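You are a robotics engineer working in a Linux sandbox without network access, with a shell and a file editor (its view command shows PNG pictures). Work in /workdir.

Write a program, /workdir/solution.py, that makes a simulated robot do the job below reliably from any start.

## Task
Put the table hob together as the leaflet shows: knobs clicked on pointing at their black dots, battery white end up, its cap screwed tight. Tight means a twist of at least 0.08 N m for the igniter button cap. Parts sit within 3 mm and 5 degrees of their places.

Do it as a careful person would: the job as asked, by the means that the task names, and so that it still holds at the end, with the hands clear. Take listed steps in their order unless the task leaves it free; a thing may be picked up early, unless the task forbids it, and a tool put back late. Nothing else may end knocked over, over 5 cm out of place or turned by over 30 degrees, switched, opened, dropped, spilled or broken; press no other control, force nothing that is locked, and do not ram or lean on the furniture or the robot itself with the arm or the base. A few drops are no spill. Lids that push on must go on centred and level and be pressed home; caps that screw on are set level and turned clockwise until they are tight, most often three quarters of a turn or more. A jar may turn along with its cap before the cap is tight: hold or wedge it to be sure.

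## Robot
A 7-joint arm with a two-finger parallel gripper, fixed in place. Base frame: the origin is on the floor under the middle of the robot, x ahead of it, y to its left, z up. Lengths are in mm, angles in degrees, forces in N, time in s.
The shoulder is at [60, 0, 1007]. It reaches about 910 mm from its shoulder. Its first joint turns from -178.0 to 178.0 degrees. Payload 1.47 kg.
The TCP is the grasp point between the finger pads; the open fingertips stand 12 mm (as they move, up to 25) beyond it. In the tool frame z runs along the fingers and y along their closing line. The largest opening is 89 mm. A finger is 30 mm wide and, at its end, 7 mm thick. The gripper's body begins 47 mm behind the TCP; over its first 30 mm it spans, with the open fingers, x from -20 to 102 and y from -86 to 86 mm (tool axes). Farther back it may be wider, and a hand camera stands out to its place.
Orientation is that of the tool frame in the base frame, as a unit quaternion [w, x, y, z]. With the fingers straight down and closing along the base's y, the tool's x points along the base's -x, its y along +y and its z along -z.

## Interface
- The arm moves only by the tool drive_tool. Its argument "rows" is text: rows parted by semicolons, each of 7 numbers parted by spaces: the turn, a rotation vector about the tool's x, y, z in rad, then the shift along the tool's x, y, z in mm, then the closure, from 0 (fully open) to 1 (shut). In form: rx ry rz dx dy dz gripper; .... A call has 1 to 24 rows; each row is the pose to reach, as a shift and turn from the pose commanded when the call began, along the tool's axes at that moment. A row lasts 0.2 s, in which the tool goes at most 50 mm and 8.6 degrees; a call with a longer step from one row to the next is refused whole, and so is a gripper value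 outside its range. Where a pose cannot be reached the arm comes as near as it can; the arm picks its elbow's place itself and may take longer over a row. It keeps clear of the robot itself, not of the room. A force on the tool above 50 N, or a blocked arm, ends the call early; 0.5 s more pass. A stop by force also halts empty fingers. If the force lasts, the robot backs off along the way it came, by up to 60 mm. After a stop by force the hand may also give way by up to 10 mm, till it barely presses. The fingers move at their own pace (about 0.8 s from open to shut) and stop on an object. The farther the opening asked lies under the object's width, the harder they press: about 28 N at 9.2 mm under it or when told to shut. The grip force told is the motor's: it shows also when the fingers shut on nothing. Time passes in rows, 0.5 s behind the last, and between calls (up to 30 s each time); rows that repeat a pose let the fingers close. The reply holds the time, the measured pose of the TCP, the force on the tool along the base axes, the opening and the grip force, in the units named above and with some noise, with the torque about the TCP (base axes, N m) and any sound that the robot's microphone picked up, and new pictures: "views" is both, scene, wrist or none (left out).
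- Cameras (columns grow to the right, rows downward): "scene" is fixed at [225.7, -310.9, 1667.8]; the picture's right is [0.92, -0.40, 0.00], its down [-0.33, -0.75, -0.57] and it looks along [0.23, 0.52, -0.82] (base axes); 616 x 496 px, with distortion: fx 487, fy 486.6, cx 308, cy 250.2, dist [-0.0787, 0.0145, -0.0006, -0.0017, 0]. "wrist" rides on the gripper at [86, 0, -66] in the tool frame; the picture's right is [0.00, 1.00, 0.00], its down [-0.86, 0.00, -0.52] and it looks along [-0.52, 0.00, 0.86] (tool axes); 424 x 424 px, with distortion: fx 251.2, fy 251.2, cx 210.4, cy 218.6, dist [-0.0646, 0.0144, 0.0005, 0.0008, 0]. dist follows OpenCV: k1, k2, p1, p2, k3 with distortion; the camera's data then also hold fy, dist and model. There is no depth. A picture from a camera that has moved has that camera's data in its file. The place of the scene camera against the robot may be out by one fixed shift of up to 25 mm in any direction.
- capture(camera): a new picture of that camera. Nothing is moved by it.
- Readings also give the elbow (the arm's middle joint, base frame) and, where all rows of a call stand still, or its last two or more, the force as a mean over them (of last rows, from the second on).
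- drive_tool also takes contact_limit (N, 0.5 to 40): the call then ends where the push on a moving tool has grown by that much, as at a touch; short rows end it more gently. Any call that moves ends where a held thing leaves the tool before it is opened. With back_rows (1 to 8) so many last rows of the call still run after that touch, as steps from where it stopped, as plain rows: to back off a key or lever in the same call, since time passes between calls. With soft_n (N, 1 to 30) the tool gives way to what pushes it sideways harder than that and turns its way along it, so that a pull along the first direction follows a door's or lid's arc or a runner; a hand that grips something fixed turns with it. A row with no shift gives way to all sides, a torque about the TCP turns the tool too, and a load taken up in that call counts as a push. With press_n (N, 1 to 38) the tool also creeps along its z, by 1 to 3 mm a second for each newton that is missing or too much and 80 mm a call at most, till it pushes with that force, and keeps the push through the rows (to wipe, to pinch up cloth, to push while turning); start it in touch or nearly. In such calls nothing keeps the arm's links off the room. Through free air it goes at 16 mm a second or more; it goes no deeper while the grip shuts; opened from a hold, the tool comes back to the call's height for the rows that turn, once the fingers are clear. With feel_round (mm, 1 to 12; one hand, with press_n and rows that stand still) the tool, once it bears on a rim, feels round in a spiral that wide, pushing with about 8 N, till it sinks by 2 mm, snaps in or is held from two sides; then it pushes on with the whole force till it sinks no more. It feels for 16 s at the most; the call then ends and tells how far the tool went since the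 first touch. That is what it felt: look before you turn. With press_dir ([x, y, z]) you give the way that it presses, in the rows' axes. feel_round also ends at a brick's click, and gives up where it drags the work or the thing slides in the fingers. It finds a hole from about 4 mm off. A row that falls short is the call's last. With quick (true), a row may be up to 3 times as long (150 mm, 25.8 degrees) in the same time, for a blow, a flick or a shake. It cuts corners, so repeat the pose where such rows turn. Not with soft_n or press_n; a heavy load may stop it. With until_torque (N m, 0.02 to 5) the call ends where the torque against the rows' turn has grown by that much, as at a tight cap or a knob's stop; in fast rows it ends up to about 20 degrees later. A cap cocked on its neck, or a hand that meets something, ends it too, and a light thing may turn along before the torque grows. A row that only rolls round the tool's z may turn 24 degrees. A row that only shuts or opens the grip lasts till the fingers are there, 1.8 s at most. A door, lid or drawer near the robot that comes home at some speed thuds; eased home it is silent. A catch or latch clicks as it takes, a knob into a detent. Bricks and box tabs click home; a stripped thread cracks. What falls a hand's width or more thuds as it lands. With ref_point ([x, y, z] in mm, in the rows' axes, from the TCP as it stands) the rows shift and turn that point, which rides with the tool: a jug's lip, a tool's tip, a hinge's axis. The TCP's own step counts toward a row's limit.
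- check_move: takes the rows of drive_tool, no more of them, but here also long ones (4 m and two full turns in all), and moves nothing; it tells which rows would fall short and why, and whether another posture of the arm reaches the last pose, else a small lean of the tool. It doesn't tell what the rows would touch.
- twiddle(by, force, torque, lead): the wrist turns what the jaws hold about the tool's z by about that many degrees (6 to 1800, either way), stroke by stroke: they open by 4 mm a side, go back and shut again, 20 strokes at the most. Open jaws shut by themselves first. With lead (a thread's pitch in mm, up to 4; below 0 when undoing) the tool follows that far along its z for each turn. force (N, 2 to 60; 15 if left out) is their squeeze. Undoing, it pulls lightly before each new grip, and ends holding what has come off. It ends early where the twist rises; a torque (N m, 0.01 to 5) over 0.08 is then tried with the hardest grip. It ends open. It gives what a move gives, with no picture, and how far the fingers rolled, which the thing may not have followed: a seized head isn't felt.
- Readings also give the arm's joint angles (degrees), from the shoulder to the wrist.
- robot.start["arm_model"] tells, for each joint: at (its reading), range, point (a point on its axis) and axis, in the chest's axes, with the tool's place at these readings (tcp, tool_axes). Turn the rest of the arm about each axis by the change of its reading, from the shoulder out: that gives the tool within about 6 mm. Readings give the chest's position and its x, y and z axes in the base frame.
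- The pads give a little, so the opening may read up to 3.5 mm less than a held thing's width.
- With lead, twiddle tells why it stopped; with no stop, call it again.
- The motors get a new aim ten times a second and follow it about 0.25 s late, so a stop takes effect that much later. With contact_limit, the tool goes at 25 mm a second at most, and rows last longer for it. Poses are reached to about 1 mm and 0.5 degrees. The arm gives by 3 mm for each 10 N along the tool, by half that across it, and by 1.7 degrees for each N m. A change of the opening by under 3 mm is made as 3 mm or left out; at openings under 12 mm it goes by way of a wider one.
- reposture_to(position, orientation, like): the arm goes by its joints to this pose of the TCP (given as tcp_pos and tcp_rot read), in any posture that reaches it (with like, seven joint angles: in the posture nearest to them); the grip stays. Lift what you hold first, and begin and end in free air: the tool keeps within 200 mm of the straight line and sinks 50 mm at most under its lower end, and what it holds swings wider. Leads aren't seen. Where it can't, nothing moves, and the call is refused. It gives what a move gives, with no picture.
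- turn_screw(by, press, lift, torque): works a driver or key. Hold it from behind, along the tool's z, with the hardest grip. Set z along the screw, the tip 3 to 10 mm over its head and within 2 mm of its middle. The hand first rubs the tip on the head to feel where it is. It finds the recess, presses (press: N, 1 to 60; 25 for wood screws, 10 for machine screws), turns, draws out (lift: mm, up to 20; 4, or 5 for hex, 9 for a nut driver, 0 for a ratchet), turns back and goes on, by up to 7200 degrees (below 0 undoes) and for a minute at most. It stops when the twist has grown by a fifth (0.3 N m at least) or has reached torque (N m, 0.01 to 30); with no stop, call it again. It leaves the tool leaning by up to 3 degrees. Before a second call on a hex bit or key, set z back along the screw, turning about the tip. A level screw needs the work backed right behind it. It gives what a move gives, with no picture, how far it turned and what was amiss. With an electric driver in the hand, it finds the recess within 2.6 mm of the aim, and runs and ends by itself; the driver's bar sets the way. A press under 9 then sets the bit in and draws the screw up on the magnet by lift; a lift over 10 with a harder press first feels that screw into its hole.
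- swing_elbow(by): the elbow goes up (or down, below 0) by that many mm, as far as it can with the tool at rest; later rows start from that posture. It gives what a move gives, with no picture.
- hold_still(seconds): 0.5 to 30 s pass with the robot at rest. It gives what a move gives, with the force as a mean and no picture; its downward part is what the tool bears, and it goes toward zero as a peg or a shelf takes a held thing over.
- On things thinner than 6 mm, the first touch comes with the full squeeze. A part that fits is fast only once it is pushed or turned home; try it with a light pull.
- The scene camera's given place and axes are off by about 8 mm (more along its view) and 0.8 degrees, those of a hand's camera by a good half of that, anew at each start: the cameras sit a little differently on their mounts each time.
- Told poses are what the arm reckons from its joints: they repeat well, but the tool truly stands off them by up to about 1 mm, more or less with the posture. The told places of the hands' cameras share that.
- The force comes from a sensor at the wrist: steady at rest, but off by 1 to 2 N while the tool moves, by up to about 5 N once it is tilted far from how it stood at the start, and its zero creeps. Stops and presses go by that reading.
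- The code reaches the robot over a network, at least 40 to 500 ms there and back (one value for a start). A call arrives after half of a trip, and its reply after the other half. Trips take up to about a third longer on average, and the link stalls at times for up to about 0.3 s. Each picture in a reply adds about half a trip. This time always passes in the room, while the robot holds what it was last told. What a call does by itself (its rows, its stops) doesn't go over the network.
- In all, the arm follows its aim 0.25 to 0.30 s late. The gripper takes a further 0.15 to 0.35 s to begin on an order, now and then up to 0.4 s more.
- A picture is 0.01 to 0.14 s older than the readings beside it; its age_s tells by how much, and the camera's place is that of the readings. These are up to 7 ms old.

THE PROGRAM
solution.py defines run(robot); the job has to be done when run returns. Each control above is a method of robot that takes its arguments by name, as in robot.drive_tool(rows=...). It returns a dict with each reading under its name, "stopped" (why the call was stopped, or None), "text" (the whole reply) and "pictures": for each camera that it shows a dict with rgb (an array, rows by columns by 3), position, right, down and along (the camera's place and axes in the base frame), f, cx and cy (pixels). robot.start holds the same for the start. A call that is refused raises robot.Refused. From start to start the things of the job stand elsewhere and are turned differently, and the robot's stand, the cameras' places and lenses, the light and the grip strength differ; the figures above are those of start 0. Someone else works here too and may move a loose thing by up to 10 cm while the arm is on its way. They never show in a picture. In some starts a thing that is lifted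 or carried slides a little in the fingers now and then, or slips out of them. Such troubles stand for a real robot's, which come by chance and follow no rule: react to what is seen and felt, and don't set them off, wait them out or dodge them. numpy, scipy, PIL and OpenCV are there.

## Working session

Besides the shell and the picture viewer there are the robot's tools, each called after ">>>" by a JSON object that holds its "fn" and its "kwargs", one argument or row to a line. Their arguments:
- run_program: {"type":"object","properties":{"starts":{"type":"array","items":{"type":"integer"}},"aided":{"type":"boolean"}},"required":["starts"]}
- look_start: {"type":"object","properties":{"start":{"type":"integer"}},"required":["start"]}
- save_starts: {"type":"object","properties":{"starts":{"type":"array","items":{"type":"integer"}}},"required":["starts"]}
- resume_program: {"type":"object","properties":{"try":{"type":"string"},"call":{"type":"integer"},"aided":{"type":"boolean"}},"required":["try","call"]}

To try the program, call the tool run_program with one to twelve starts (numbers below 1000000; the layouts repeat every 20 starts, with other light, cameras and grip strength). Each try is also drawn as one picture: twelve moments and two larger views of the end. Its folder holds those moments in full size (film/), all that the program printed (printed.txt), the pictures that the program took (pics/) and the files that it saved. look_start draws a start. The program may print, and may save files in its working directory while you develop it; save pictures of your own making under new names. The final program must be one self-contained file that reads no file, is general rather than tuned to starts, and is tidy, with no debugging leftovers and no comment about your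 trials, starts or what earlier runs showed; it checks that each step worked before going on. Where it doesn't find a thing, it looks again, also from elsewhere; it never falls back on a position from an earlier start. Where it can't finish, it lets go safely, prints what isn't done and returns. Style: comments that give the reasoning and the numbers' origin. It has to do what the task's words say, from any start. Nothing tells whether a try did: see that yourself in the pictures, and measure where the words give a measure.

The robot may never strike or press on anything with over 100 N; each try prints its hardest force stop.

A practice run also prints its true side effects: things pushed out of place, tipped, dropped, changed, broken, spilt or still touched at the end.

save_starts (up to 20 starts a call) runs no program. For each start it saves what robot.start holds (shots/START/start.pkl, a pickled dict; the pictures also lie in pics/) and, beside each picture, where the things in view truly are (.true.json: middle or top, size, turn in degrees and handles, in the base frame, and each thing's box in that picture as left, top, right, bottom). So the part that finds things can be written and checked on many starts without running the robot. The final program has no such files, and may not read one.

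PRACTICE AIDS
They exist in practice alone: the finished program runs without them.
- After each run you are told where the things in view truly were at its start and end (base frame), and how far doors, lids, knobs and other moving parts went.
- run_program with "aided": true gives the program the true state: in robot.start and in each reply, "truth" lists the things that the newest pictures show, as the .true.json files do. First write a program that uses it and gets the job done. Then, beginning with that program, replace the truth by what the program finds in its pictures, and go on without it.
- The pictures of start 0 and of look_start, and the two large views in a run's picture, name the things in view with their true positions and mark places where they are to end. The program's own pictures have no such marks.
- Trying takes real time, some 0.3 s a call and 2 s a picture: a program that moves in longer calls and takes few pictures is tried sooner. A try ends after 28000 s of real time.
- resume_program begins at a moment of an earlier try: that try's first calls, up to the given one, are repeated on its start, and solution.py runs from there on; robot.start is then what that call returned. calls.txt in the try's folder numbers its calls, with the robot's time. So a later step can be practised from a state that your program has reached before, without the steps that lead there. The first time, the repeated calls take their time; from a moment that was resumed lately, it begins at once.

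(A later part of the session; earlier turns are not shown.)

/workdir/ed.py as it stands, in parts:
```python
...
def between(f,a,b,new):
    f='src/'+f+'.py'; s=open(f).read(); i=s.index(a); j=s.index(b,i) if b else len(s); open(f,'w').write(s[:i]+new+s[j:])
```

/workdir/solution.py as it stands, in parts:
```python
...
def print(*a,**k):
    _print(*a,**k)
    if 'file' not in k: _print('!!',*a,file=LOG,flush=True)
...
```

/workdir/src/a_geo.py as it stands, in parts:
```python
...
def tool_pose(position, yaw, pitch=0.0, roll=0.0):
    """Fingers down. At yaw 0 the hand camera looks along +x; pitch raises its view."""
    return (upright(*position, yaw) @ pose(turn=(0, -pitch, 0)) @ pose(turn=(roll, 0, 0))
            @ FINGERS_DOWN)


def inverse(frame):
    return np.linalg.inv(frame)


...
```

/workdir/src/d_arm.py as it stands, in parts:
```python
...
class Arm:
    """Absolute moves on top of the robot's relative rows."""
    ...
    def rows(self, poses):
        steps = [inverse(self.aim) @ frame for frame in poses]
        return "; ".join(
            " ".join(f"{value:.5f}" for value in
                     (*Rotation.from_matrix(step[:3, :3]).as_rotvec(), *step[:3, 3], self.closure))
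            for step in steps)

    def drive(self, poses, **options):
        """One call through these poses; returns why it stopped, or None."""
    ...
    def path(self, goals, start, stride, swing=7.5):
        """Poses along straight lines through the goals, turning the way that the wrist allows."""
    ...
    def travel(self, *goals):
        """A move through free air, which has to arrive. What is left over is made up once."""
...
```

```bash
cd /workdir; cat src/h_bench.py src/z_dev.py
```

```text
# ---------------------------------------------------------------------------------------------
# What stands on the table, and the hand's ways above it
# ---------------------------------------------------------------------------------------------

class Part:
    def __init__(self, kind, frame):
        self.kind, self.pose, self.seated = kind, frame, False
        self.span = np.hypot(kind.radius, kind.height / 2)

    @property
    def middle(self):
        return carry(self.pose, (0, 0, self.kind.height / 2))

    @property
    def solids(self):
        return moved_solids(self.pose, self.kind.solids)


KIT = {DISH: 2, LARGE_HEAD: 1, SMALL_HEAD: 1, LARGE_CAP: 1, SMALL_CAP: 1, SUPPORT: 2, KNOB: 2,
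       BATTERY: 1, IGNITER: 1}
# Camera places (x, y, height, yaw) in the hob's frame. They show the table on three sides of the
# hob at least twice over, and the hob itself from near and far and with the hand turned both ways.
STATIONS = ((-200, 0, 360, 340), (-200, -170, 360, 0), (30, -190, 300, 0), (20, -30, 250, 0),
            (0, -100, 280, 270), (-20, -30, 250, 180), (-30, -190, 300, 180),
            (220, -170, 360, 180), (250, 0, 360, 190))
TABLE = box((-900, 900), (-400, 400), (-50, 0))
# The TCP's height over the table while the empty hand travels.
CRUISE = 215.0


class Bench:
    """The hob, the parts and the obstacles, as the hand camera last showed them."""

    def __init__(self, arm):
        self.arm, self.parts = arm, []
        self.hob = self.gain = self.atlas = None
        self.sides, self.strangers, self.scenery = (-400.0, 400.0), [], []
        # The atlas's cells that showed table, or one of the parts, at the start.
        self.table_cells = True

    def local(self, frame):
        return inverse(self.hob) @ frame

    def hiding(self, part=None):
        """The solids that can hide a part from the camera."""
        return (moved_solids(self.hob, HOB_SOLIDS)
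                + [solid for other in self.parts if other is not part for solid in other.solids])

    def obstacles(self, part):
        """The solids that the hand keeps clear of."""
        return self.hiding(part) + moved_solids(self.hob, [*self.scenery, *self.strangers])

    def station(self, x, y, height, yaw, pitch=-25):
        return drawn_in(camera_over(carry(self.hob, (x, y, 0)), height, yaw_of(self.hob) + yaw, pitch))

    def relax(self):
        """With the upper arm near upright, joints 1 and 3 wind against each other as the arm
        moves. They are unwound over the middle of the table, where there is room to swing."""
        if abs(self.arm.reading["joint angles"][2]) > 50:
            middle = self.station(0, -60, 330, 270, 0)
            self.arm.travel(middle)
            self.arm.ease_posture(middle)

    def route(self, start, goal, height):
        """A level way at a height over the table, from above one tool pose to above another. The
        hand turns only where its camera and wrist, which stand out by 200 mm or, when it leans,
        by up to 310 mm, pass clear of walls and leaflet."""
        ends = [drawn_in(raised(tool, self.hob[2, 3] + height - tool[2, 3])) for tool in (start, goal)]
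        span = max(200, *(60 + 290 * np.hypot(*tool[:2, 2]) for tool in ends))
        way = ends[:1]
        for tool in ends:
            x, y = self.local(tool)[:2, 3]
            inner = np.clip(x, self.sides[0] + span, self.sides[1] - span), min(y, 260 - span)
            way.append(drawn_in(shifted(tool, self.hob[:3, :3] @ (inner[0] - x, inner[1] - y, 0))))
        return way + ends[1:]

    def fly(self, goal, height):
        self.arm.travel(*self.route(self.arm.aim, goal, height))

    def least_height(self, goal, points, part):
        """The height at which these points of the tool frame just pass over all that is on the
        route to the goal."""
        start, *way = self.route(self.arm.aim, goal, CRUISE)
        swept = np.vstack([carry(tool, points) for tool in self.arm.path(way, start, 15)])
        room = swept[:, 2].min() - self.hob[2, 3]
        for solid in self.hiding(part) + moved_solids(self.hob, self.strangers):
            over = solid.distance(np.c_[swept[:, :2], 0 * swept[:, 2] + solid.frame[2, 3]]) < 10
            room = min(room, swept[over, 2].min(initial=np.inf) - solid.skin(30)[:, 2].max())
        return CRUISE - room

    def find_hob(self):
        """Find the hob's colour with the scene camera, or else with the hand camera from above
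        several places; then find its edges in a picture from right above it."""
        arm, picture = self.arm, self.arm.robot.start["pictures"]["scene"]
        self.hob = rough_hob(View(picture, np.eye(4)), TABLE_GUESS)
        for direction in (0, -45, 45, 0):
            if self.hob is None:
                point = carry(upright(yaw=direction), (520, 0, TABLE_GUESS))
                arm.travel(camera_over(point, 450, direction + 180))
                self.hob = rough_hob(arm.look(), TABLE_GUESS)
            if self.hob is not None:
                arm.travel(self.station(0, 10, 420, 270, -CAMERA_TILT))
                if abs(arm.reading["joint angles"][2]) > 30:
                    arm.ease_posture(arm.aim)
                view = arm.look()
                self.hob, share = exact_hob(view, self.hob)
                if share > 0.5:
                    return view
                self.hob = rough_hob(view, TABLE_GUESS)
        raise Trouble("the hob was not found")

    def tour(self, shift=0):
        """Pictures from all stations; a shift gives other viewpoints for a second look."""
        views = []
        for x, y, height, yaw in STATIONS:
            if yaw == 270:
                self.relax()
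            self.arm.travel(self.station(x, y + shift, height, yaw + shift / 3))
            views.append(self.arm.look())
        return views

    def survey(self):
        """Find the hob, measure the camera's mounting on it and find the parts."""
        self.arm.set_opening(FULL_OPENING)
        views = [self.find_hob()]
        for shift in (0, -40):
            views += self.tour(shift)
            self.hob, self.arm.mount, share = calibrate(views, self.hob, self.arm.mount)
            if share > 0.6:
                self.gain = grey_gain(views[0], self.hob)
                self.find_parts(views)
                return self.map_room()
        raise Trouble("the pictures of the hob do not agree")

    def look_again(self, shift, hints):
        """Find all loose parts anew."""
        self.arm.set_opening(FULL_OPENING)
        self.fly(self.station(*STATIONS[4]), CRUISE)
        self.find_parts(self.tour(shift), hints)

    def loose(self, kind):
        return [part for part in self.parts if part.kind is kind and not part.seated]

    def missing(self):
        return [kind for kind, count in KIT.items()
                if sum(part.kind is kind for part in self.parts) < count]

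    def find_parts(self, views, hints=()):
        """Replace the loose parts by those that the pictures show. What does not stand on the
        table has fallen: it is looked for where the hints say, on the hob, toppled and tilted."""
        self.parts = [part for part in self.parts if part.seated]
        self.atlas = Atlas(views, self.gain, self.hob, 0, (-480, 540), (-380, 210))
        self.atlas.open = self.table_cells
        self.claim(views, match_standing, 0.62, [
            (merit, kind, frame) for kind in self.missing()
            for merit, frame in self.atlas.likely_places(kind, np.eye(4), KIT[kind] + 4)])
        if self.missing() and self.scenery:
            top = Atlas(views, self.gain, self.hob, HOB_TOP, (-200, 200), (-140, 140))
            guesses = [(0.7, kind, frame) for kind, frame in hints if kind in self.missing()]
            for kind, atlas in [(kind, atlas) for kind in self.missing() for atlas in (self.atlas, top)]:
                for rest in ((0, 0), (12, 0), (24, 0), (38, 0), *kind.falls):
                    places = atlas.likely_places(kind, kind.at_rest(*rest), 12)
                    guesses += [(merit, kind, frame) for merit, frame in places
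                                if not self.taken(kind, frame)][:2]
            self.claim(views, match_fallen, 0.55, guesses)

    def claim(self, views, match, least, guesses):
        """Check guesses by their edges, and take the best that are still free."""
        found, hiding = [], self.hiding()
        for merit, kind, frame in guesses:
            frame, share = match(best_views(views, kind, frame, 3), kind, frame, hiding)
            found.append((share + merit / 2, share, kind, frame))
        for score, share, kind, frame in sorted(found, key=lambda entry: -entry[0]):
            if match is match_fallen and kind in self.missing(): note("fallen", kind.name, round(score, 2), round(share, 2), self.local(frame)[:3, 3].round(), round(tilt_of(frame)))
            if share > least and kind in self.missing() and not self.taken(kind, frame):
                self.parts.append(Part(kind, frame))

    def taken(self, kind, frame):
        """Would a part in this pose lie largely within a known one?"""
        points = carry(frame, kind.skin)
        return any(np.mean(np.min([solid.distance(points) for solid in part.solids], 0) < 3) > 0.6
                   or np.linalg.norm(part.middle - Part(kind, frame).middle) < 9
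                   for part in self.parts
                   if not part.seated and apart(part.pose, frame) < part.kind.radius + kind.radius + 20)

    def map_room(self):
        """The table's ends, the leaflet, and things on the table that belong to some other job."""
        atlas = self.atlas
        places, bare = atlas.points[0], atlas.bare()
        columns = places[0, bare.mean(0) > 0.1, 0]
        self.sides = (columns.min() - atlas.CELL, columns.max() + atlas.CELL)
        front = places[bare.mean(1) > 0.3, 0, 1].min()
        strange = atlas.filled[1] > 0.5
        for part in self.parts:
            strange &= np.linalg.norm(carry(self.hob, places) - part.middle, axis=-1) > part.span + 15
        self.table_cells = ~strange
        strange &= HOB_SOLIDS[0].distance(places) > 6
        labels, count = ndimage.label(ndimage.binary_opening(strange, np.ones((4, 4))))
        patches = [places[labels == k + 1][:, :2].astype(np.float32) for k in range(count)]
        # Patches of over 45 mm radius are the floor, the wall and papers. Heights are not known.
        self.strangers = [tube(radius + 3, (0, 45), 0, centre)
                          for centre, radius in map(cv2.minEnclosingCircle, patches)
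                          if radius < 45 and centre[1] > front]
        # The leaflet's white foot lies behind the hob. It is 420 mm wide and leans by 29 degrees.
        white = ndimage.binary_opening(atlas.filled[0] > 0.8, np.ones((2, 8)))
        foot = places[white & (places[..., 1] > HOB_HALF[1] + 5) & (np.abs(places[..., 0]) < 350)]
        low, high = (foot.min(0), foot.max(0)) if len(foot) > 300 else ((-300, 115), (300, 115))
        leaflet = box((low[0] - 8, high[0] + 8), (0, 200), (-100, 330))
        # A wall may stand at either end of the table.
        self.scenery = [TABLE, leaflet.moved(pose((0, low[1] - 5, 0), (-27, 0, 0)))] + [
            box((side, side + np.sign(side) * 200), (-900, 900), (-100, 900)) for side in self.sides]
        note("ROOM", self.sides, len(self.strangers), np.round(low), np.round(high), len(foot))

    def free_spots(self, part):
        """Level poses on bare table with room around them, well within the arm's reach."""
        places = self.atlas.points[0] * (1, 1, 0)
        own = np.linalg.norm(carry(self.hob, places) - part.middle, axis=-1) < part.span + 6
        bare = (self.atlas.bare() | own) & self.table_cells
        room = ndimage.distance_transform_edt(bare) * self.atlas.CELL - part.span
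        away = np.linalg.norm((carry(self.hob, places) - SHOULDER)[..., :2], axis=-1)
        merit = np.minimum(room, 50) - np.abs(away - 440) / 12 - 1000 * (room < 10)
        merit -= np.maximum(self.sides[0] + 150 - places[..., 0], 0)
        spots = []
        while len(spots) < 5 and merit.max() > -500:
            best = places.reshape(-1, 3)[merit.argmax()]
            spots.append(self.hob @ upright(*best))
            merit[np.linalg.norm(places - best, axis=-1) < 70] = -1000
        return spots


import pickle
LOG=open('log.txt','w')
def note(*a): print(*a,file=LOG,flush=True)
_print=print
def print(*a,**k):
    _print(*a,**k)
    if 'file' not in k: _print('!!',*a,file=LOG,flush=True)
_look=Arm.look; _n=[0]
def _l(self):
    picture=self.robot.capture(camera="wrist")["pictures"]["wrist"]; _n[0]+=1
    import sys; tag=sys._getframe(1).f_code.co_name
    pickle.dump(dict(pic=picture,w=self.opening,mount=self.mount),open(f'{_n[0]:03d}_{tag}.pkl','wb'))
    if tag not in('tour',): _print(f'[{_n[0]}]',end=' ',file=LOG)
    return View(picture,self.mount,self.opening)
Arm.look=_l
_fp=Bench.find_parts
def _f(self,views):
    _fp(self,views)
    note('PARTS',_n[0],'hob',self.hob[:3,3].round(1),round(yaw_of(self.hob),1),'mount',difference(np.eye(4),self.arm.mount).round(1),'sides',self.sides,'strangers',len(self.strangers),'missing',[k.name for k in self.missing()])
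    note('   ',[(p.kind.name[:7],*self.local(p.pose)[:3,3].round().astype(int).tolist(),round(tilt_of(p.pose))) for p in self.parts if not p.seated])
    pickle.dump((self.hob,self.arm.mount,self.gain,[(p.kind.name,p.pose,p.seated) for p in self.parts]),open(f'state{_n[0]:03d}.pk','wb'))
Bench.find_parts=_f

import time as _t, collections as _c
class _Proxy:
    def __init__(s,r): s._r=r; s.start=r.start; s.Refused=r.Refused; s.T=_c.Counter(); s.N=_c.Counter()
    def __getattr__(s,k):
        def f(**a):
            t=_t.time()
            try:
                r=getattr(s._r,k)(**a)
                if r.get('heard'): note('HEARD',r['heard'],r['time_s'])
                if r.get('stopped') and 'left the tool' in r['stopped']: note('SLIP at',r['tcp_pos'],r['time_s'])
                return r
            finally: s.T[k]+=_t.time()-t; s.N[k]+=1
        return f
_run=run
def run(robot):
    p=_Proxy(robot); t=_t.time(); c=_t.process_time()
    try: _run(p)
    finally: note('WALL',round(_t.time()-t),'cpu',round(_t.process_time()-c),{k:(p.N[k],round(v)) for k,v in p.T.items()},_t.strftime('%H:%M:%S'))
```

```bash
cd /workdir; cat src/i_job.py; cat dev.py lg.sh sm.py t21.py
```

```text
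# ---------------------------------------------------------------------------------------------
# The job
# ---------------------------------------------------------------------------------------------

class Step:
    """A part and its place on the hob.

    height: of its foot when it is home. short: how far above that it is let go, pushed or screwed
    on. entry: how far above that again it can first touch. on: the sort of part that centres it.
    """

    def __init__(self, words, kind, centre, height, entry, short=0.0, on=None):
        self.words, self.kind, self.entry, self.short, self.on = words, kind, entry, short, on
        self.seat = upright(*centre, height)


# The leaflet's order. Heights are those of parts that were felt home.
STEPS = (
    Step("left drip dish", DISH, LARGE, HOB_TOP, 25),
    Step("right drip dish", DISH, SMALL, HOB_TOP, 25),
    Step("large burner head", LARGE_HEAD, LARGE, 67.3, 11),
    Step("small burner head", SMALL_HEAD, SMALL, 67.3, 11),
    Step("large burner cap", LARGE_CAP, LARGE, 86.9, 7, on=LARGE_HEAD),
    Step("small burner cap", SMALL_CAP, SMALL, 86.9, 7, on=SMALL_HEAD),
    Step("left pan support", SUPPORT, LARGE, HOB_TOP, 15, on=DISH),
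    Step("right pan support", SUPPORT, SMALL, HOB_TOP, 15, on=DISH),
    Step("left knob", KNOB, STEMS[0], 65, 12, 1.4),
    Step("right knob", KNOB, STEMS[1], 65, 12, 1.4),
    # The fingers stop above the well's rim, and the battery slides down the rest of the well.
    Step("battery", BATTERY, WELL, 39.5, 21, 14),
    Step("igniter button cap", IGNITER, WELL, 65, 19, 6),
)
ATTEMPTS = 4


def misfit_of(kind, frame, seat):
    """How far a part lies from its seat: mm aside, mm too high, degrees of lean and of turn."""
    turn = wrapped(yaw_of(frame) - yaw_of(seat), kind.period) if kind.period else 0.0
    return apart(frame, seat), frame[2, 3] - seat[2, 3], tilt_of(frame), abs(turn)


def is_home(kind, frame, seat):
    """The task allows 3 mm and 5 degrees; the margin is for the camera's own error."""
    aside, high, lean, turn = misfit_of(kind, frame, seat)
    return aside < 2.4 and high < 2.4 and lean < 4 and turn < 4


def headroom(kind):
    """The gap kept under a carried part: it may slide 6 mm in the fingers, or sag by 10 degrees."""
    return 11 + kind.radius / 5


class Job:
    def __init__(self, robot):
        self.arm = Arm(robot)
        self.bench = Bench(self.arm)
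        # The part in the hand, the tool's pose on it, and where it was taken from.
        self.held = self.grip = self.source = None

    # ----- Taking hold -----

    def look_at(self, part):
        """Measure a loose part from close by. Someone may have moved it or its neighbours."""
        bench, view, hiding = self.bench, self.arm.look(), self.bench.hiding(part)
        swing = 8 * shows_turn([view], part.kind, part.pose, hiding)
        frame, share = match_resting([view], part.kind, part.pose, 5, hiding, swing)
        note("look", difference(part.pose, frame).round(1)[[0, 1, 5]], round(share, 2), swing)
        if share < 0.6:
            raise Trouble("it is not where it was seen")
        for other in bench.parts:
            if other is not part and not other.seated and apart(other.pose, frame) < 140:
                kind, hiding = other.kind, bench.hiding(other)
                if view.visible(moved_edges(other.pose, kind.edges), hiding + other.solids).sum() > 25:
                    if match_resting([view], kind, other.pose, 4, hiding, 0)[1] < 0.35:
                        raise Trouble(f"the {kind.name} beside it is not where it was seen")
        return frame

    def pick(self, part, target):
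        """Grip a part and lift it; returns the target, turned to suit the grip."""
        arm, bench, kind, hold = self.arm, self.bench, part.kind, HOLDS[part.kind]
        part.pose, grip, target = plan_carry(kind, part.pose, target, bench.obstacles(part))
        tool = part.pose @ grip
        arm.closure = 0.0
        bench.fly(tool, CRUISE)
        # The open fingers stay above the battery, the tallest of the loose things but a support.
        over = part.pose[2, 3] + 72 - tool[2, 3]
        arm.travel(raised(tool, max(over, 35)))
        part.pose = self.look_at(part)
        tool = part.pose @ grip
        arm.set_opening(hold.opening)
        if arm.move(tool, stride=5, contact_limit=5) and arm.pose[2, 3] > tool[2, 3] + 2:
            raise Trouble("the fingers met something on their way down")
        arm.set_opening(0)
        note("gripped", arm.opening, round(wrapped(heading(arm.pose) - yaw_of(part.pose))), round(tilt_of(arm.pose @ FINGERS_DOWN)))
        # The pads give, so the opening reads up to 3.5 mm low.
        if not max(hold.width - 4, 1) < arm.opening < hold.width + 4:
            raise Trouble(f"the fingers closed to {arm.opening:.0f} mm, not on the part")
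        self.held, self.source, self.grip = part, part.pose, inverse(part.pose) @ arm.pose
        return target

    def check_grip(self):
        """Measure how the held part sits in the fingers now; returns the picture."""
        part, view = self.held, self.arm.look()
        if self.arm.opening < max(HOLDS[part.kind].width - 4, 1):
            raise Trouble("it slipped out of the fingers")
        grip, share = match_held(view, part.kind, self.grip, self.bench.hiding(part))
        note("held", difference(view.tool @ inverse(self.grip), view.tool @ inverse(grip)).round(1), round(share, 2))
        if share > 0.5:
            self.grip = grip
        part.pose = self.arm.pose @ inverse(self.grip)
        return view

    def carry_over(self, target):
        """Take the held part over the target, no higher than it has to go."""
        bench, kind, tool = self.bench, self.held.kind, target @ self.grip
        skin = carry(inverse(self.grip), np.vstack([solid.skin(12) for solid in kind.solids]))
        hand = hand_points(self.arm.opening)[::3]
        height = bench.least_height(tool, np.vstack([skin, hand[hand[:, 2] > -70]]), self.held)
        note("carry", round(height))
        bench.fly(tool, height + headroom(kind))

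    # ----- Setting down -----

    def seat_in(self, view, seat):
        """Where a seat lies by the hob's edges in this very picture. Against a part in the same
        picture, the errors of the arm and of the camera drop out."""
        bench = self.bench
        hiding = [solid for part in bench.parts for solid in part.solids]
        hob, share = fit([view], HOB_EDGES, bench.hob, (1, 1, 0, 0, 0, 0.05), HOB_SOLIDS, hiding,
                         (3, 2, 1.5))
        note("hob", difference(bench.hob, hob).round(1)[:2], round(share, 2))
        return hob @ bench.local(seat) if share > 0.55 else seat

    def aim_at(self, seat, height):
        """Hold the part level at a height over its seat; returns the seat as seen from there."""
        arm, seen = self.arm, seat
        for _ in range(3):
            arm.travel(raised(seen @ self.grip, height))
            seen = self.seat_in(self.check_grip(), seat)
            error = difference(arm.pose, raised(seen @ self.grip, height))
            if np.linalg.norm(error[:3]) < 2 and np.linalg.norm(error[3:]) < 2:
                break
        arm.travel(raised(seen @ self.grip, height))
        return seen

    def lower(self, seat):
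        """Go down till the part bears; did it get as low as the seat? A touch on a chamfer stops
        the arm too, so it goes on for as long as it still sinks."""
        arm, goal = self.arm, seat @ self.grip
        for _ in range(4):
            before = arm.pose[2, 3]
            stopped = arm.move(raised(goal, -3), stride=2.5, contact_limit=4)
            note("lower", round(arm.pose[2, 3] - goal[2, 3], 1), arm.reading["ft_force"], bool(stopped))
            if stopped and "left the tool" in stopped:
                raise Trouble("it slipped out of the fingers")
            if arm.pose[2, 3] < goal[2, 3] + 1.2:
                return True
            if not stopped or arm.pose[2, 3] > before - 0.7:
                break
        return False

    def settles(self, seat):
        """Lower the part into its seat. Where it bears early, it may have slid in the fingers."""
        if self.lower(seat):
            self.held.pose = self.arm.pose @ inverse(self.grip)
            return True
        self.check_grip()
        note("set", np.round(misfit_of(self.held.kind, self.held.pose, seat), 1))
        return is_home(self.held.kind, self.held.pose, seat)

    def insert(self, step, seat):
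        """Set the held part into its seat. Where it catches, a small part feels round for it; a
        wide one, which that would lever out of the fingers, is aimed anew."""
        arm, height = self.arm, step.entry + headroom(step.kind)
        for _ in range(3):
            seen = self.aim_at(seat, height)
            if self.settles(seen):
                return
            if step.kind.radius < 50:
                arm.drive([arm.aim] * 3, press_n=8, feel_round=3)
                note("feel", arm.reading["text"][:0], arm.reading["stopped"])
                if self.settles(seen):
                    return
            arm.travel(raised(arm.aim, seen[2, 3] + height - self.held.pose[2, 3]))
        raise Trouble("it does not go into its place")

    def click_on(self):
        """Push the held knob down its stem, harder each time, till it is heard to snap."""
        for force in (22, 30, 38, None):
            if "snap" in self.arm.heard or "click" in self.arm.heard:
                return
            if force:
                self.arm.move(raised(self.arm.aim, -22), stride=2.5, contact_limit=force)
                note("push", force, self.arm.reading["ft_force"])
        raise Trouble("it does not click on")

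    def screw_tight(self, seat):
        """Screw the cap down in strokes of three quarters of a turn, with a light push.

        The thread's pitch is 2 mm and it runs for three turns. Asked for 6 mm under the cap's
        width, the fingers slip at about 0.35 N m, so they cannot strip it.
        """
        arm, axis, turned_by = self.arm, levelled(self.held.pose), 0.0
        for _ in range(9):
            arm.set_opening(HOLDS[IGNITER].opening)
            self.held = None
            foot = upright(*axis[:2, 3], max(axis[2, 3] - turned_by / 180, seat[2, 3]))
            start = tool_pose(carry(foot, (0, 0, 13 + tip_reach(30))), bearing(foot) + 180 + 135)
            arm.travel(start)
            arm.set_opening(24)
            start = arm.aim
            stopped = arm.drive([start @ upright(yaw=11.25 * k) for k in range(1, 25)],
                                press_n=5, until_torque=0.15)
            stroke = (heading(start) - heading(arm.pose) + 10) % 360 - 10
            turned_by += stroke
            note("stroke", round(stroke), round(arm.pose[2, 3] - start[2, 3], 1), arm.reading["wrist_torque"][2], arm.opening, bool(stopped))
            if stopped and self.twist_holds():
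                return
        raise Trouble("it does not get tight")

    def twist_holds(self):
        """Turn on in small steps. The cap is tight once it bears twice the 0.08 N m asked for
        while the hand stands still; single readings scatter by 0.04 N m."""
        arm = self.arm
        for _ in range(10):
            arm.drive([arm.aim @ upright(yaw=2)] * 2)
            twists = [arm.reading["wrist_torque"][2]]
            while twists[-1] > 0.12 and len(twists) < 3:
                arm.drive([arm.aim])
                twists.append(arm.reading["wrist_torque"][2])
            note("twist", twists)
            if len(twists) == 3 and np.mean(twists) > 0.16:
                return True
        return False

    def let_go(self, kind):
        """Open just enough, rise till the fingers are clear of everything, and open wide."""
        arm = self.arm
        arm.set_opening(HOLDS[kind].opening)
        self.held = None
        arm.travel(raised(arm.aim, max(self.bench.hob[2, 3] + 165 - arm.aim[2, 3], 40)))
        arm.set_opening(FULL_OPENING)

    def sits_in(self, view, part, seat):
        """Does this picture show the part level in its seat?"""
        kind, hiding = part.kind, self.bench.hiding(part)
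        seen = self.seat_in(view, seat)
        guess = upright(*part.pose[:2, 3], seat[2, 3], yaw_of(part.pose))
        turn = 3 * shows_turn([view], kind, guess, hiding)
        frame, share = fit([view], kind.edges, guess, (2, 2, 0.1, 0, 0, turn), kind.solids, hiding)
        note("confirm", np.round(misfit_of(kind, frame, seen), 1)[[0, 3]], round(share, 2), turn)
        if share < 0.55 or not is_home(kind, frame, seen):
            return False
        part.pose = seat @ inverse(seen) @ frame
        return True

    def confirm(self, part, seat):
        """Look at a part that was let go, from a second side if need be; is it in its seat?"""
        bench = self.bench
        if self.sits_in(self.arm.look(), part, seat):
            return True
        bench.fly(bench.station(*bench.local(seat)[:2, 3], 260, 290, -15), CRUISE)
        return self.sits_in(self.arm.look(), part, seat)

    # ----- One step of the leaflet -----

    def seat_of(self, step):
        seat = self.bench.hob @ step.seat
        for part in self.bench.parts:
            if part.seated and part.kind is step.on and apart(part.pose, seat) < 5:
                # Half way there lies within both the play on that part and the task's 3 mm.
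                seat[:2, 3] = (seat[:2, 3] + part.pose[:2, 3]) / 2
        return seat

    def attempt(self, step):
        arm, bench, kind, seat = self.arm, self.bench, step.kind, self.seat_of(step)
        if not bench.loose(kind):
            raise Trouble("it was not found")
        part = min(bench.loose(kind), key=lambda part: apart(part.pose, seat))
        bench.relax()
        seat = self.pick(part, seat)
        self.carry_over(seat)
        arm.heard = ""
        self.insert(step, raised(seat, step.short))
        if kind is KNOB:
            self.click_on()
        if kind is IGNITER:
            self.screw_tight(seat)
        self.let_go(kind)
        if not self.confirm(part, seat):
            raise Trouble("it is not seen in its place")
        part.seated = True

    def get_clear(self, kind):
        """After a trouble: put a held part back where it came from, and lift the open hand."""
        arm = self.arm
        if self.held and arm.opening > max(HOLDS[kind].width - 4, 1):
            try:
                self.carry_over(self.source)
                arm.travel(raised(self.source @ self.grip, 15))
                self.lower(self.source)
            except Trouble as trouble:
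                print(f"While putting it back: {trouble}")
        self.let_go(kind)

    def complete(self, step):
        for attempt in range(ATTEMPTS):
            note("STEP", step.words, attempt, self.arm.reading["time_s"])
            try:
                if attempt:
                    self.bench.look_again(-40 * (attempt % 3 == 2))
                self.attempt(step)
                return True
            except (Trouble, self.arm.robot.Refused) as trouble:
                print(f"{step.words}: {trouble}")
                self.get_clear(step.kind)
        return False


def run(robot):
    job, left = Job(robot), list(STEPS)
    try:
        job.bench.survey()
        while left and job.complete(left[0]):
            left.pop(0)
        job.bench.fly(job.bench.station(0, -60, 330, 270, 0), CRUISE + 50)
    except (Trouble, robot.Refused) as trouble:
        print(f"Stopped: {trouble}")
    print("Not done: " + ", ".join(step.words for step in left) if left else "The hob is together.")
exec(open('lib.py').read())
import pickle,glob,json,time,sys
def load(f,mount=None):
    d=pickle.load(open(glob.glob(f)[0],'rb')); v=View(d['pic'],d['mount'] if mount is None else mount,d['w']); v.raw=d['pic']['rgb']; return v
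def txt(f): return f"({f[0,3]:.1f},{f[1,3]:.1f},{f[2,3]:.1f} yaw {yaw_of(f):.1f} tilt {tilt_of(f):.1f})"
def draw(v,items,sc=2):
    im=cv2.resize(np.ascontiguousarray(v.raw[:,:,::-1]),None,fx=sc,fy=sc,interpolation=cv2.INTER_CUBIC)
    for edges,frame,solids in items:
        e=moved_edges(frame,edges); e=e[v.visible(e,moved_solids(frame,solids))]
        for p in v.project(e[:,:3]): cv2.circle(im,tuple(int(x) for x in ((p+0.5)*sc-0.5)*16),12,(0,255,0),-1,cv2.LINE_AA,4)
    return im
def sheet(ims,cols,name='a'):
    h=max(i.shape[0] for i in ims); w=max(i.shape[1] for i in ims)
    ims=[cv2.copyMakeBorder(i,0,h-i.shape[0],0,w-i.shape[1],0) for i in ims]
    while len(ims)%cols: ims.append(np.zeros_like(ims[0]))
    cv2.imwrite('v/'+name+'.png',np.vstack([np.hstack(ims[i:i+cols]) for i in range(0,len(ims),cols)]))
def survey(run):
    if glob.glob(run+'/survey.pkl'):
        pics=pickle.load(open(run+'/survey.pkl','rb'))
    else: pics=[pickle.load(open(f,'rb'))['pic'] for f in (sorted(glob.glob(run+'/*_survey.pkl')) or sorted(glob.glob(run+'/*.pkl'))[:10])]
    views=[View(p,np.eye(4),88.8) for p in pics]
    for v,p in zip(views,pics): v.raw=p['rgb']
    hob,_=exact_hob(views[0],rough_hob(views[0],740)); hob,m,s=calibrate(views,hob,np.eye(4))
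    return views,hob
NAMES={'drip dish':DISH,'large burner head':LARGE_HEAD,'small burner head':SMALL_HEAD,'large burner cap':LARGE_CAP,'small burner cap':SMALL_CAP,'pan support':SUPPORT,'hob knob':KNOB,'battery':BATTERY,'igniter button cap':IGNITER}
def truth(s):
    d=json.load(open(glob.glob(f'shots/{s%20}/pics/*scene.true.json')[0])); d=d if isinstance(d,list) else d['things']
    return [(NAMES.get(t['name'],t['name']),upright(*t['centre'][:2],740,t['yaw'])) for t in d]
KN={k.name:k for k in KIT}
def state(run,n=None):
    f=sorted(glob.glob(run+'/state*.pk'))[0] if n is None else f'{run}/state{n:03d}.pk'
    hob,mount,gain,parts=pickle.load(open(f,'rb')); return hob,mount,gain,[(KN[a],b,c) for a,b,c in parts]
def pic(run,n): return load(f'{run}/{n:03d}_*.pkl')
def crop(im,v,frame,r=110,sc=2):
    c=((v.project(carry(frame,[(0,0,10)]))[0]+0.5)*sc).astype(int); im=cv2.copyMakeBorder(im,2*r,2*r,2*r,2*r,0)
    return im[c[1]+r:c[1]+3*r,c[0]+r:c[0]+3*r]
# usage: lg.sh run [from-regex [to-regex]]
cut -c1-200 runs/$1/log.txt | sed -n "/${2:-.}/,/${3:-^WALL}/p" | tr '\n' ';' | sed 's/;STEP/\nSTEP/g; s/  */ /g; s/\[ /[/g; s/ \]/]/g; s/-0\. /0 /g; s/0\. /0 /g; s/np.float64//g'; echo
import sys,re,glob
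# prints only what is out of the ordinary in each run's log
for run in sorted(sum((glob.glob('runs/'+a+'*') for a in sys.argv[1:]),[]),key=lambda r:(r.split('_')[0],int(r.split('start')[1]))):
    log=open(run+'/log.txt').read(); out=[]
    for blk in log.split('STEP ')[1:]:
        L=blk.split('\n'); odd=[]
        for l in L[1:]:
            l=re.sub(r' +',' ',l).replace('[ ','[').replace(' ]',']').strip(); n=re.match(r'(\[\d+\] )?',l).group(); m=l[len(n):]; v=[float(x) for x in re.findall(r'-?\d+\.?\d*',m)]
            k=m.split(' ')[0]
            if k=='!!' and 'together' not in m and 'Not done' not in m or k in('SLIP','short','feel','set','DROP','turn') or k=='HEARD' and 'snap' not in m: odd.append(l[:70])
            elif k=='look' and (v[3]<0.72 or max(map(abs,v[:3]))>2): odd.append(l)
            elif k=='held' and (v[6]<0.6 or max(map(abs,v[:6]))>2.5): odd.append(l)
            elif k=='confirm' and (v[2]<0.6 or v[0]>1.7 or v[1]>2): odd.append(l)
            elif k=='gripped' and v[2]>12: odd.append(l)
            elif k=='push' and v[0]>30: odd.append(l)
            elif k=='PARTS' and 'missing []' not in m: odd.append(m[m.index('missing'):])
        if odd: out.append('  '+L[0]+': '+'; '.join(odd))
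    tw=re.findall(r'twist (\[.*\])',log); st=re.findall(r'stroke (\d+)',log)
    print(run[5:],'OK' if 'together' in log else 'FAIL',re.findall(r'WALL (\d+ cpu \d+)',log),'strokes',sum(map(int,st)),len(tw),tw[-1:]); print('\n'.join(out))
exec(open('dev.py').read())
class R: start=None
def bench_of(run,n=None,first=1):
    hob,m,g,parts=state(run,n); n=n or 10
    b=Bench(None); b.hob,b.gain=hob,g; b.parts=[]
    for k,p,s in parts: q=Part(k,p); q.seated=s; b.parts.append(q)
    vs=[pic(run,i) for i in range(max(n-9,1)+(n>10),n+1)]
    for v in vs: v.camera=v.told@m; v.mask=v.unmasked(88.8)
    b.atlas=Atlas(vs,g,hob,0,(-480,540),(-380,210)); b.map_room(); b.views=vs
    return b
if __name__=='__main__':
    ims=[]
    for run in sys.argv[1:]:
        b=bench_of(run); at=b.atlas
        im=(np.dstack([at.filled[2]]*3)*200).astype(np.uint8); im[at.count[2]<0.5]=(90,0,0); im=cv2.resize(im,None,fx=2,fy=2)
        for s in b.strangers: cv2.circle(im,(int((s.frame[0,3]+480)/1.5),int((s.frame[1,3]+380)/1.5)),int(s.half[0]/1.5),(0,0,255),1)
        ims.append(im[::-1])
    sheet(ims,2)
```

```bash
cd /workdir; cat src/a_geo.py src/b_model.py src/c_view.py src/d_arm.py > solution.py; cat >> solution.py <<'E'

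def run(robot):
    arm=Arm(robot)
    def chk(*goals):
        poses=arm.path(goals,arm.aim,400,50)
        try:
            r=robot.check_move(rows=arm.rows(poses[:24]))
            print(len(poses),{k:v for k,v in r.items() if k!='pictures'})
        except robot.Refused as e: print('REF',e)
    chk(tool_pose((450,0,950),180))
    chk(tool_pose((450,0,950),180),tool_pose((1000,0,800),180),tool_pose((450,0,950),180))
    chk(tool_pose((450,0,950),180),tool_pose((450,0,800),180,60))
    chk(tool_pose((450,0,950),180),tool_pose((450,0,800),180,-60))
    chk(tool_pose((450,0,950),180),tool_pose((450,0,800),90,60))
    chk(tool_pose((450,0,950),180),tool_pose((450,0,800),2,0))
    chk(tool_pose((450,0,950),180),tool_pose((100,0,800),180,0))
E
```

```text
(no output)
```

>>> {"fn": "run_program", "kwargs": {
  "starts": [0]
}}

```text
start 0: the program ran to its end; ended at 0 s after 7 calls; force stops 0; side effects: none; picture: runs/018_start0/film.png
truly, at the start (base frame, mm): drip dish middle [425.0, 530.0, 747.0], turned 80.0 degrees; large burner head middle [419.0, 379.0, 753.0], turned -121.0 degrees; large burner cap middle [433.0, 239.0, 747.0], turned -177.0 degrees; pan support middle [620.0, 514.0, 767.0], turned 121.0 degrees; drip dish middle [455.0, -71.0, 747.0], turned -173.0 degrees; small burner head middle [439.0, 57.0, 753.0], turned 10.0 degrees; small burner cap middle [434.0, 137.0, 747.0], turned -143.0 degrees; pan support middle [657.0, -91.0, 767.0], turned -172.0 degrees; battery middle [375.0, 241.0, 765.0], turned -175.0 degrees; hob knob middle [327.0, 312.0, 752.0], turned 118.0 degrees; hob knob middle [336.0, -87.0, 752.0], turned 171.0 degrees; igniter button cap middle [367.0, 79.0, 756.0], turned -72.0 degrees
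truly, at the end (base frame, mm): drip dish middle [425.0, 530.0, 747.0], turned 80.0 degrees; large burner head middle [419.0, 379.0, 753.0], turned -121.0 degrees; large burner cap middle [433.0, 239.0, 747.0], turned -177.0 degrees; pan support middle [620.0, 514.0, 767.0], turned 121.0 degrees; drip dish middle [455.0, -71.0, 747.0], turned -173.0 degrees; small burner head middle [439.0, 57.0, 753.0], turned 10.0 degrees; small burner cap middle [434.0, 137.0, 747.0], turned -143.0 degrees; pan support middle [657.0, -91.0, 767.0], turned -172.0 degrees; battery middle [375.0, 241.0, 765.0], turned -175.0 degrees; hob knob middle [327.0, 312.0, 752.0], turned 118.0 degrees; hob knob middle [336.0, -87.0, 752.0], turned 171.0 degrees; igniter button cap middle [367.0, 79.0, 756.0], turned -72.0 degrees
nother posture of the arm reaches the last pose)', 'would fall short': 'row 6 (row 6: joint 2, 7 at its end (1 is at the shoulder); short by 16.0 mm and 119.0 degrees; another posture of the arm reaches the last pose)'}
10 {'stopped': None, 'text': 'would fall short: row 6, 7, 8, 9, 10 (row 6: joint 2, 7 at its end (1 is at the shoulder); short by 16.0 mm and 119.0 degrees; another posture of the arm reaches the last pose)', 'would fall short': 'row 6, 7, 8, 9, 10 (row 6: joint 2, 7 at its end (1 is at the shoulder); short by 16.0 mm and 119.0 degrees; another posture of the arm reaches the last pose)'}
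8 {'stopped': None, 'text': 'would fall short: row 6, 7, 8 (row 6: joint 2, 7 at its end (1 is at the shoulder); short by 16.0 mm and 119.0 degrees; another posture of the arm reaches the last pose)', 'would fall short': 'row 6, 7, 8 (row 6: joint 2, 7 at its end (1 is at the shoulder); short by 16.0 mm and 119.0 degrees; another posture of the arm reaches the last pose)'}
8 {'stopped': None, 'text': 'would fall short: row 6, 7 (row 6: joint 2, 7 at its end (1 is at the shoulder); short by 16.0 mm and 119.0 degrees; another posture of the arm reaches the last pose)', 'would fall short': 'row 6, 7 (row 6: joint 2, 7 at its end (1 is at the shoulder); short by 16.0 mm and 119.0 degrees; another posture of the arm reaches the last pose)'}
9 {'stopped': None, 'text': 'would fall short: row 6, 7, 8, 9 (row 6: joint 2, 7 at its end (1 is at the shoulder); short by 16.0 mm and 119.0 degrees; another posture of the arm reaches the last pose)', 'would fall short': 'row 6, 7, 8, 9 (row 6: joint 2, 7 at its end (1 is at the shoulder); short by 16.0 mm and 119.0 degrees; another posture of the arm reaches the last pose)'}
12 {'stopped': None, 'text': 'would fall short: row 6, 7, 8, 9, 10 (row 6: joint 2, 7 at its end (1 is at the shoulder); short by 16.0 mm and 119.0 degrees; another posture of the arm reaches the last pose)', 'would fall short': 'row 6, 7, 8, 9, 10 (row 6: joint 2, 7 at its end (1 is at the shoulder); short by 16.0 mm and 119.0 degrees; another posture of the arm reaches the last pose)'}
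7 {'stopped': None, 'text': 'would fall short: row 6, 7 (row 6: joint 2, 7 at its end (1 is at the shoulder); short by 16.0 mm and 119.0 degrees; no clear posture reaches the last pose from here)', 'would fall short': 'row 6, 7 (row 6: joint 2, 7 at its end (1 is at the shoulder); short by 16.0 mm and 119.0 degrees; no clear posture reaches the last pose from here)'}
```

```bash
cd /workdir; python - <<'E'
exec(open('ed.py').read())
between('d_arm','    def rows(self, poses):','    def drive(','''    def rows(self, poses):
        """The poses as text. Rotation vectors are kept from jumping at half a turn."""
        rows, turn = [], np.zeros(3)
        for step in inverse(self.aim) @ poses:
            short = Rotation.from_matrix(step[:3, :3]).as_rotvec()
            long = short * (1 - 2 * np.pi / max(np.linalg.norm(short), 1e-9))
            turn = min((short, long), key=lambda vector: np.linalg.norm(vector - turn))
            rows.append(" ".join(f"{value:.5f}" for value in (*turn, *step[:3, 3], self.closure)))
        return "; ".join(rows)

''')
E
cat src/a_geo.py src/b_model.py src/c_view.py src/d_arm.py > solution.py; cat >> solution.py <<'E'

def run(robot):
    arm=Arm(robot)
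    def chk(*goals):
        poses=arm.path(goals,arm.aim,400,50)
        try:
            r=robot.check_move(rows=arm.rows(poses[:24]))
            print(len(poses),{k:v for k,v in r.items() if k not in('pictures',)})
        except robot.Refused as e: print('REF',e)
    chk(tool_pose((450,0,950),180))
    arm.travel(tool_pose((450,0,1000),180))
    chk(tool_pose((450,0,950),180),tool_pose((1000,0,800),180),tool_pose((450,0,950),180))
    chk(tool_pose((450,0,950),180),tool_pose((450,0,800),180,60))
    chk(tool_pose((450,0,950),180),tool_pose((450,0,800),180,-60))
    chk(tool_pose((450,0,950),180),tool_pose((450,0,800),90,60))
    chk(tool_pose((450,0,950),180),tool_pose((450,0,800),2,0))
    chk(tool_pose((450,0,950),180),tool_pose((100,0,800),180,0))
    chk(tool_pose((450,0,950),20),tool_pose((450,0,800),20,40),tool_pose((450,0,950),20,40),tool_pose((450,0,950),340,-40),tool_pose((450,0,800),340,-40))
E
```

```text
(no output)
```

>>> {"fn": "run_program", "kwargs": {
  "starts": [0]
}}

```text
start 0: the program ran to its end; ended at 7 s after 10 calls; force stops 0; side effects: none; picture: runs/019_start0/film.png
truly, at the start (base frame, mm): drip dish middle [425.0, 530.0, 747.0], turned 80.0 degrees; large burner head middle [419.0, 379.0, 753.0], turned -121.0 degrees; large burner cap middle [433.0, 239.0, 747.0], turned -177.0 degrees; pan support middle [620.0, 514.0, 767.0], turned 121.0 degrees; drip dish middle [455.0, -71.0, 747.0], turned -173.0 degrees; small burner head middle [439.0, 57.0, 753.0], turned 10.0 degrees; small burner cap middle [434.0, 137.0, 747.0], turned -143.0 degrees; pan support middle [657.0, -91.0, 767.0], turned -172.0 degrees; battery middle [375.0, 241.0, 765.0], turned -175.0 degrees; hob knob middle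 [327.0, 312.0, 752.0], turned 118.0 degrees; hob knob middle [336.0, -87.0, 752.0], turned 171.0 degrees; igniter button cap middle [367.0, 79.0, 756.0], turned -72.0 degrees
truly, at the end (base frame, mm): drip dish middle [425.0, 530.0, 747.0], turned 80.0 degrees; large burner head middle [419.0, 379.0, 753.0], turned -121.0 degrees; large burner cap middle [433.0, 239.0, 747.0], turned -177.0 degrees; pan support middle [620.0, 514.0, 767.0], turned 121.0 degrees; drip dish middle [455.0, -71.0, 747.0], turned -173.0 degrees; small burner head middle [439.0, 57.0, 753.0], turned 10.0 degrees; small burner cap middle [434.0, 137.0, 747.0], turned -143.0 degrees; pan support middle [657.0, -91.0, 767.0], turned -172.0 degrees; battery middle [375.0, 241.0, 765.0], turned -175.0 degrees; hob knob middle [327.0, 312.0, 752.0], turned 118.0 degrees; hob knob middle [336.0, -87.0, 752.0], turned 171.0 degrees; igniter button cap middle [367.0, 79.0, 756.0], turned -72.0 degrees; tap knob middle [385.0, -210.0, 755.0], turned 180.0 degrees; table hob middle [605.0, 200.0, 784.0], turned -90.0 degrees; red index cap middle [470.0, -230.0, 748.0], turned -180.0 degrees; tap knob middle [570.0, -225.0, 755.0], turned 180.0 degrees
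6 {'stopped': None, 'text': 'every row is in reach', 'every row is in reach': ''}
5 {'stopped': None, 'text': 'would fall short: row 3, 4 (row 3: the arm is stretched; short by 230.0 mm and 0.0 degrees; another posture of the arm reaches the last pose)', 'would fall short': 'row 3, 4 (row 3: the arm is stretched; short by 230.0 mm and 0.0 degrees; another posture of the arm reaches the last pose)'}
3 {'stopped': None, 'text': 'every row is in reach', 'every row is in reach': ''}
3 {'stopped': None, 'text': 'every row is in reach', 'every row is in reach': ''}
4 {'stopped': None, 'text': 'every row is in reach', 'every row is in reach': ''}
7 {'stopped': None, 'text': 'every row is in reach', 'every row is in reach': ''}
2 {'stopped': None, 'text': 'would fall short: row 2 (row 2: joint 2, 4 at its end (1 is at the shoulder); short by 107.0 mm and 0.0 degrees; no clear posture reaches the last pose from here)', 'would fall short': 'row 2 (row 2: joint 2, 4 at its end (1 is at the shoulder); short by 107.0 mm and 0.0 degrees; no clear posture reaches the last pose from here)'}
18 {'stopped': None, 'text': 'every row is in reach', 'every row is in reach': ''}
```

```bash
cd /workdir; cut -c1-420 runs/019_start0/printed.txt
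```

```text
6 {'stopped': None, 'text': 'every row is in reach', 'every row is in reach': ''}
5 {'stopped': None, 'text': 'would fall short: row 3, 4 (row 3: the arm is stretched; short by 230.0 mm and 0.0 degrees; another posture of the arm reaches the last pose)', 'would fall short': 'row 3, 4 (row 3: the arm is stretched; short by 230.0 mm and 0.0 degrees; another posture of the arm reaches the last pose)'}
3 {'stopped': None, 'text': 'every row is in reach', 'every row is in reach': ''}
3 {'stopped': None, 'text': 'every row is in reach', 'every row is in reach': ''}
4 {'stopped': None, 'text': 'every row is in reach', 'every row is in reach': ''}
7 {'stopped': None, 'text': 'every row is in reach', 'every row is in reach': ''}
2 {'stopped': None, 'text': 'would fall short: row 2 (row 2: joint 2, 4 at its end (1 is at the shoulder); short by 107.0 mm and 0.0 degrees; no clear posture reaches the last pose from here)', 'would fall short': 'row 2 (row 2: joint 2, 4 at its end (1 is at the shoulder); short by 107.0 mm and 0.0 degrees; no clear posture reaches the last pose from here)'}
18 {'stopped': None, 'text': 'every row is in reach', 'every row is in reach': ''}
```

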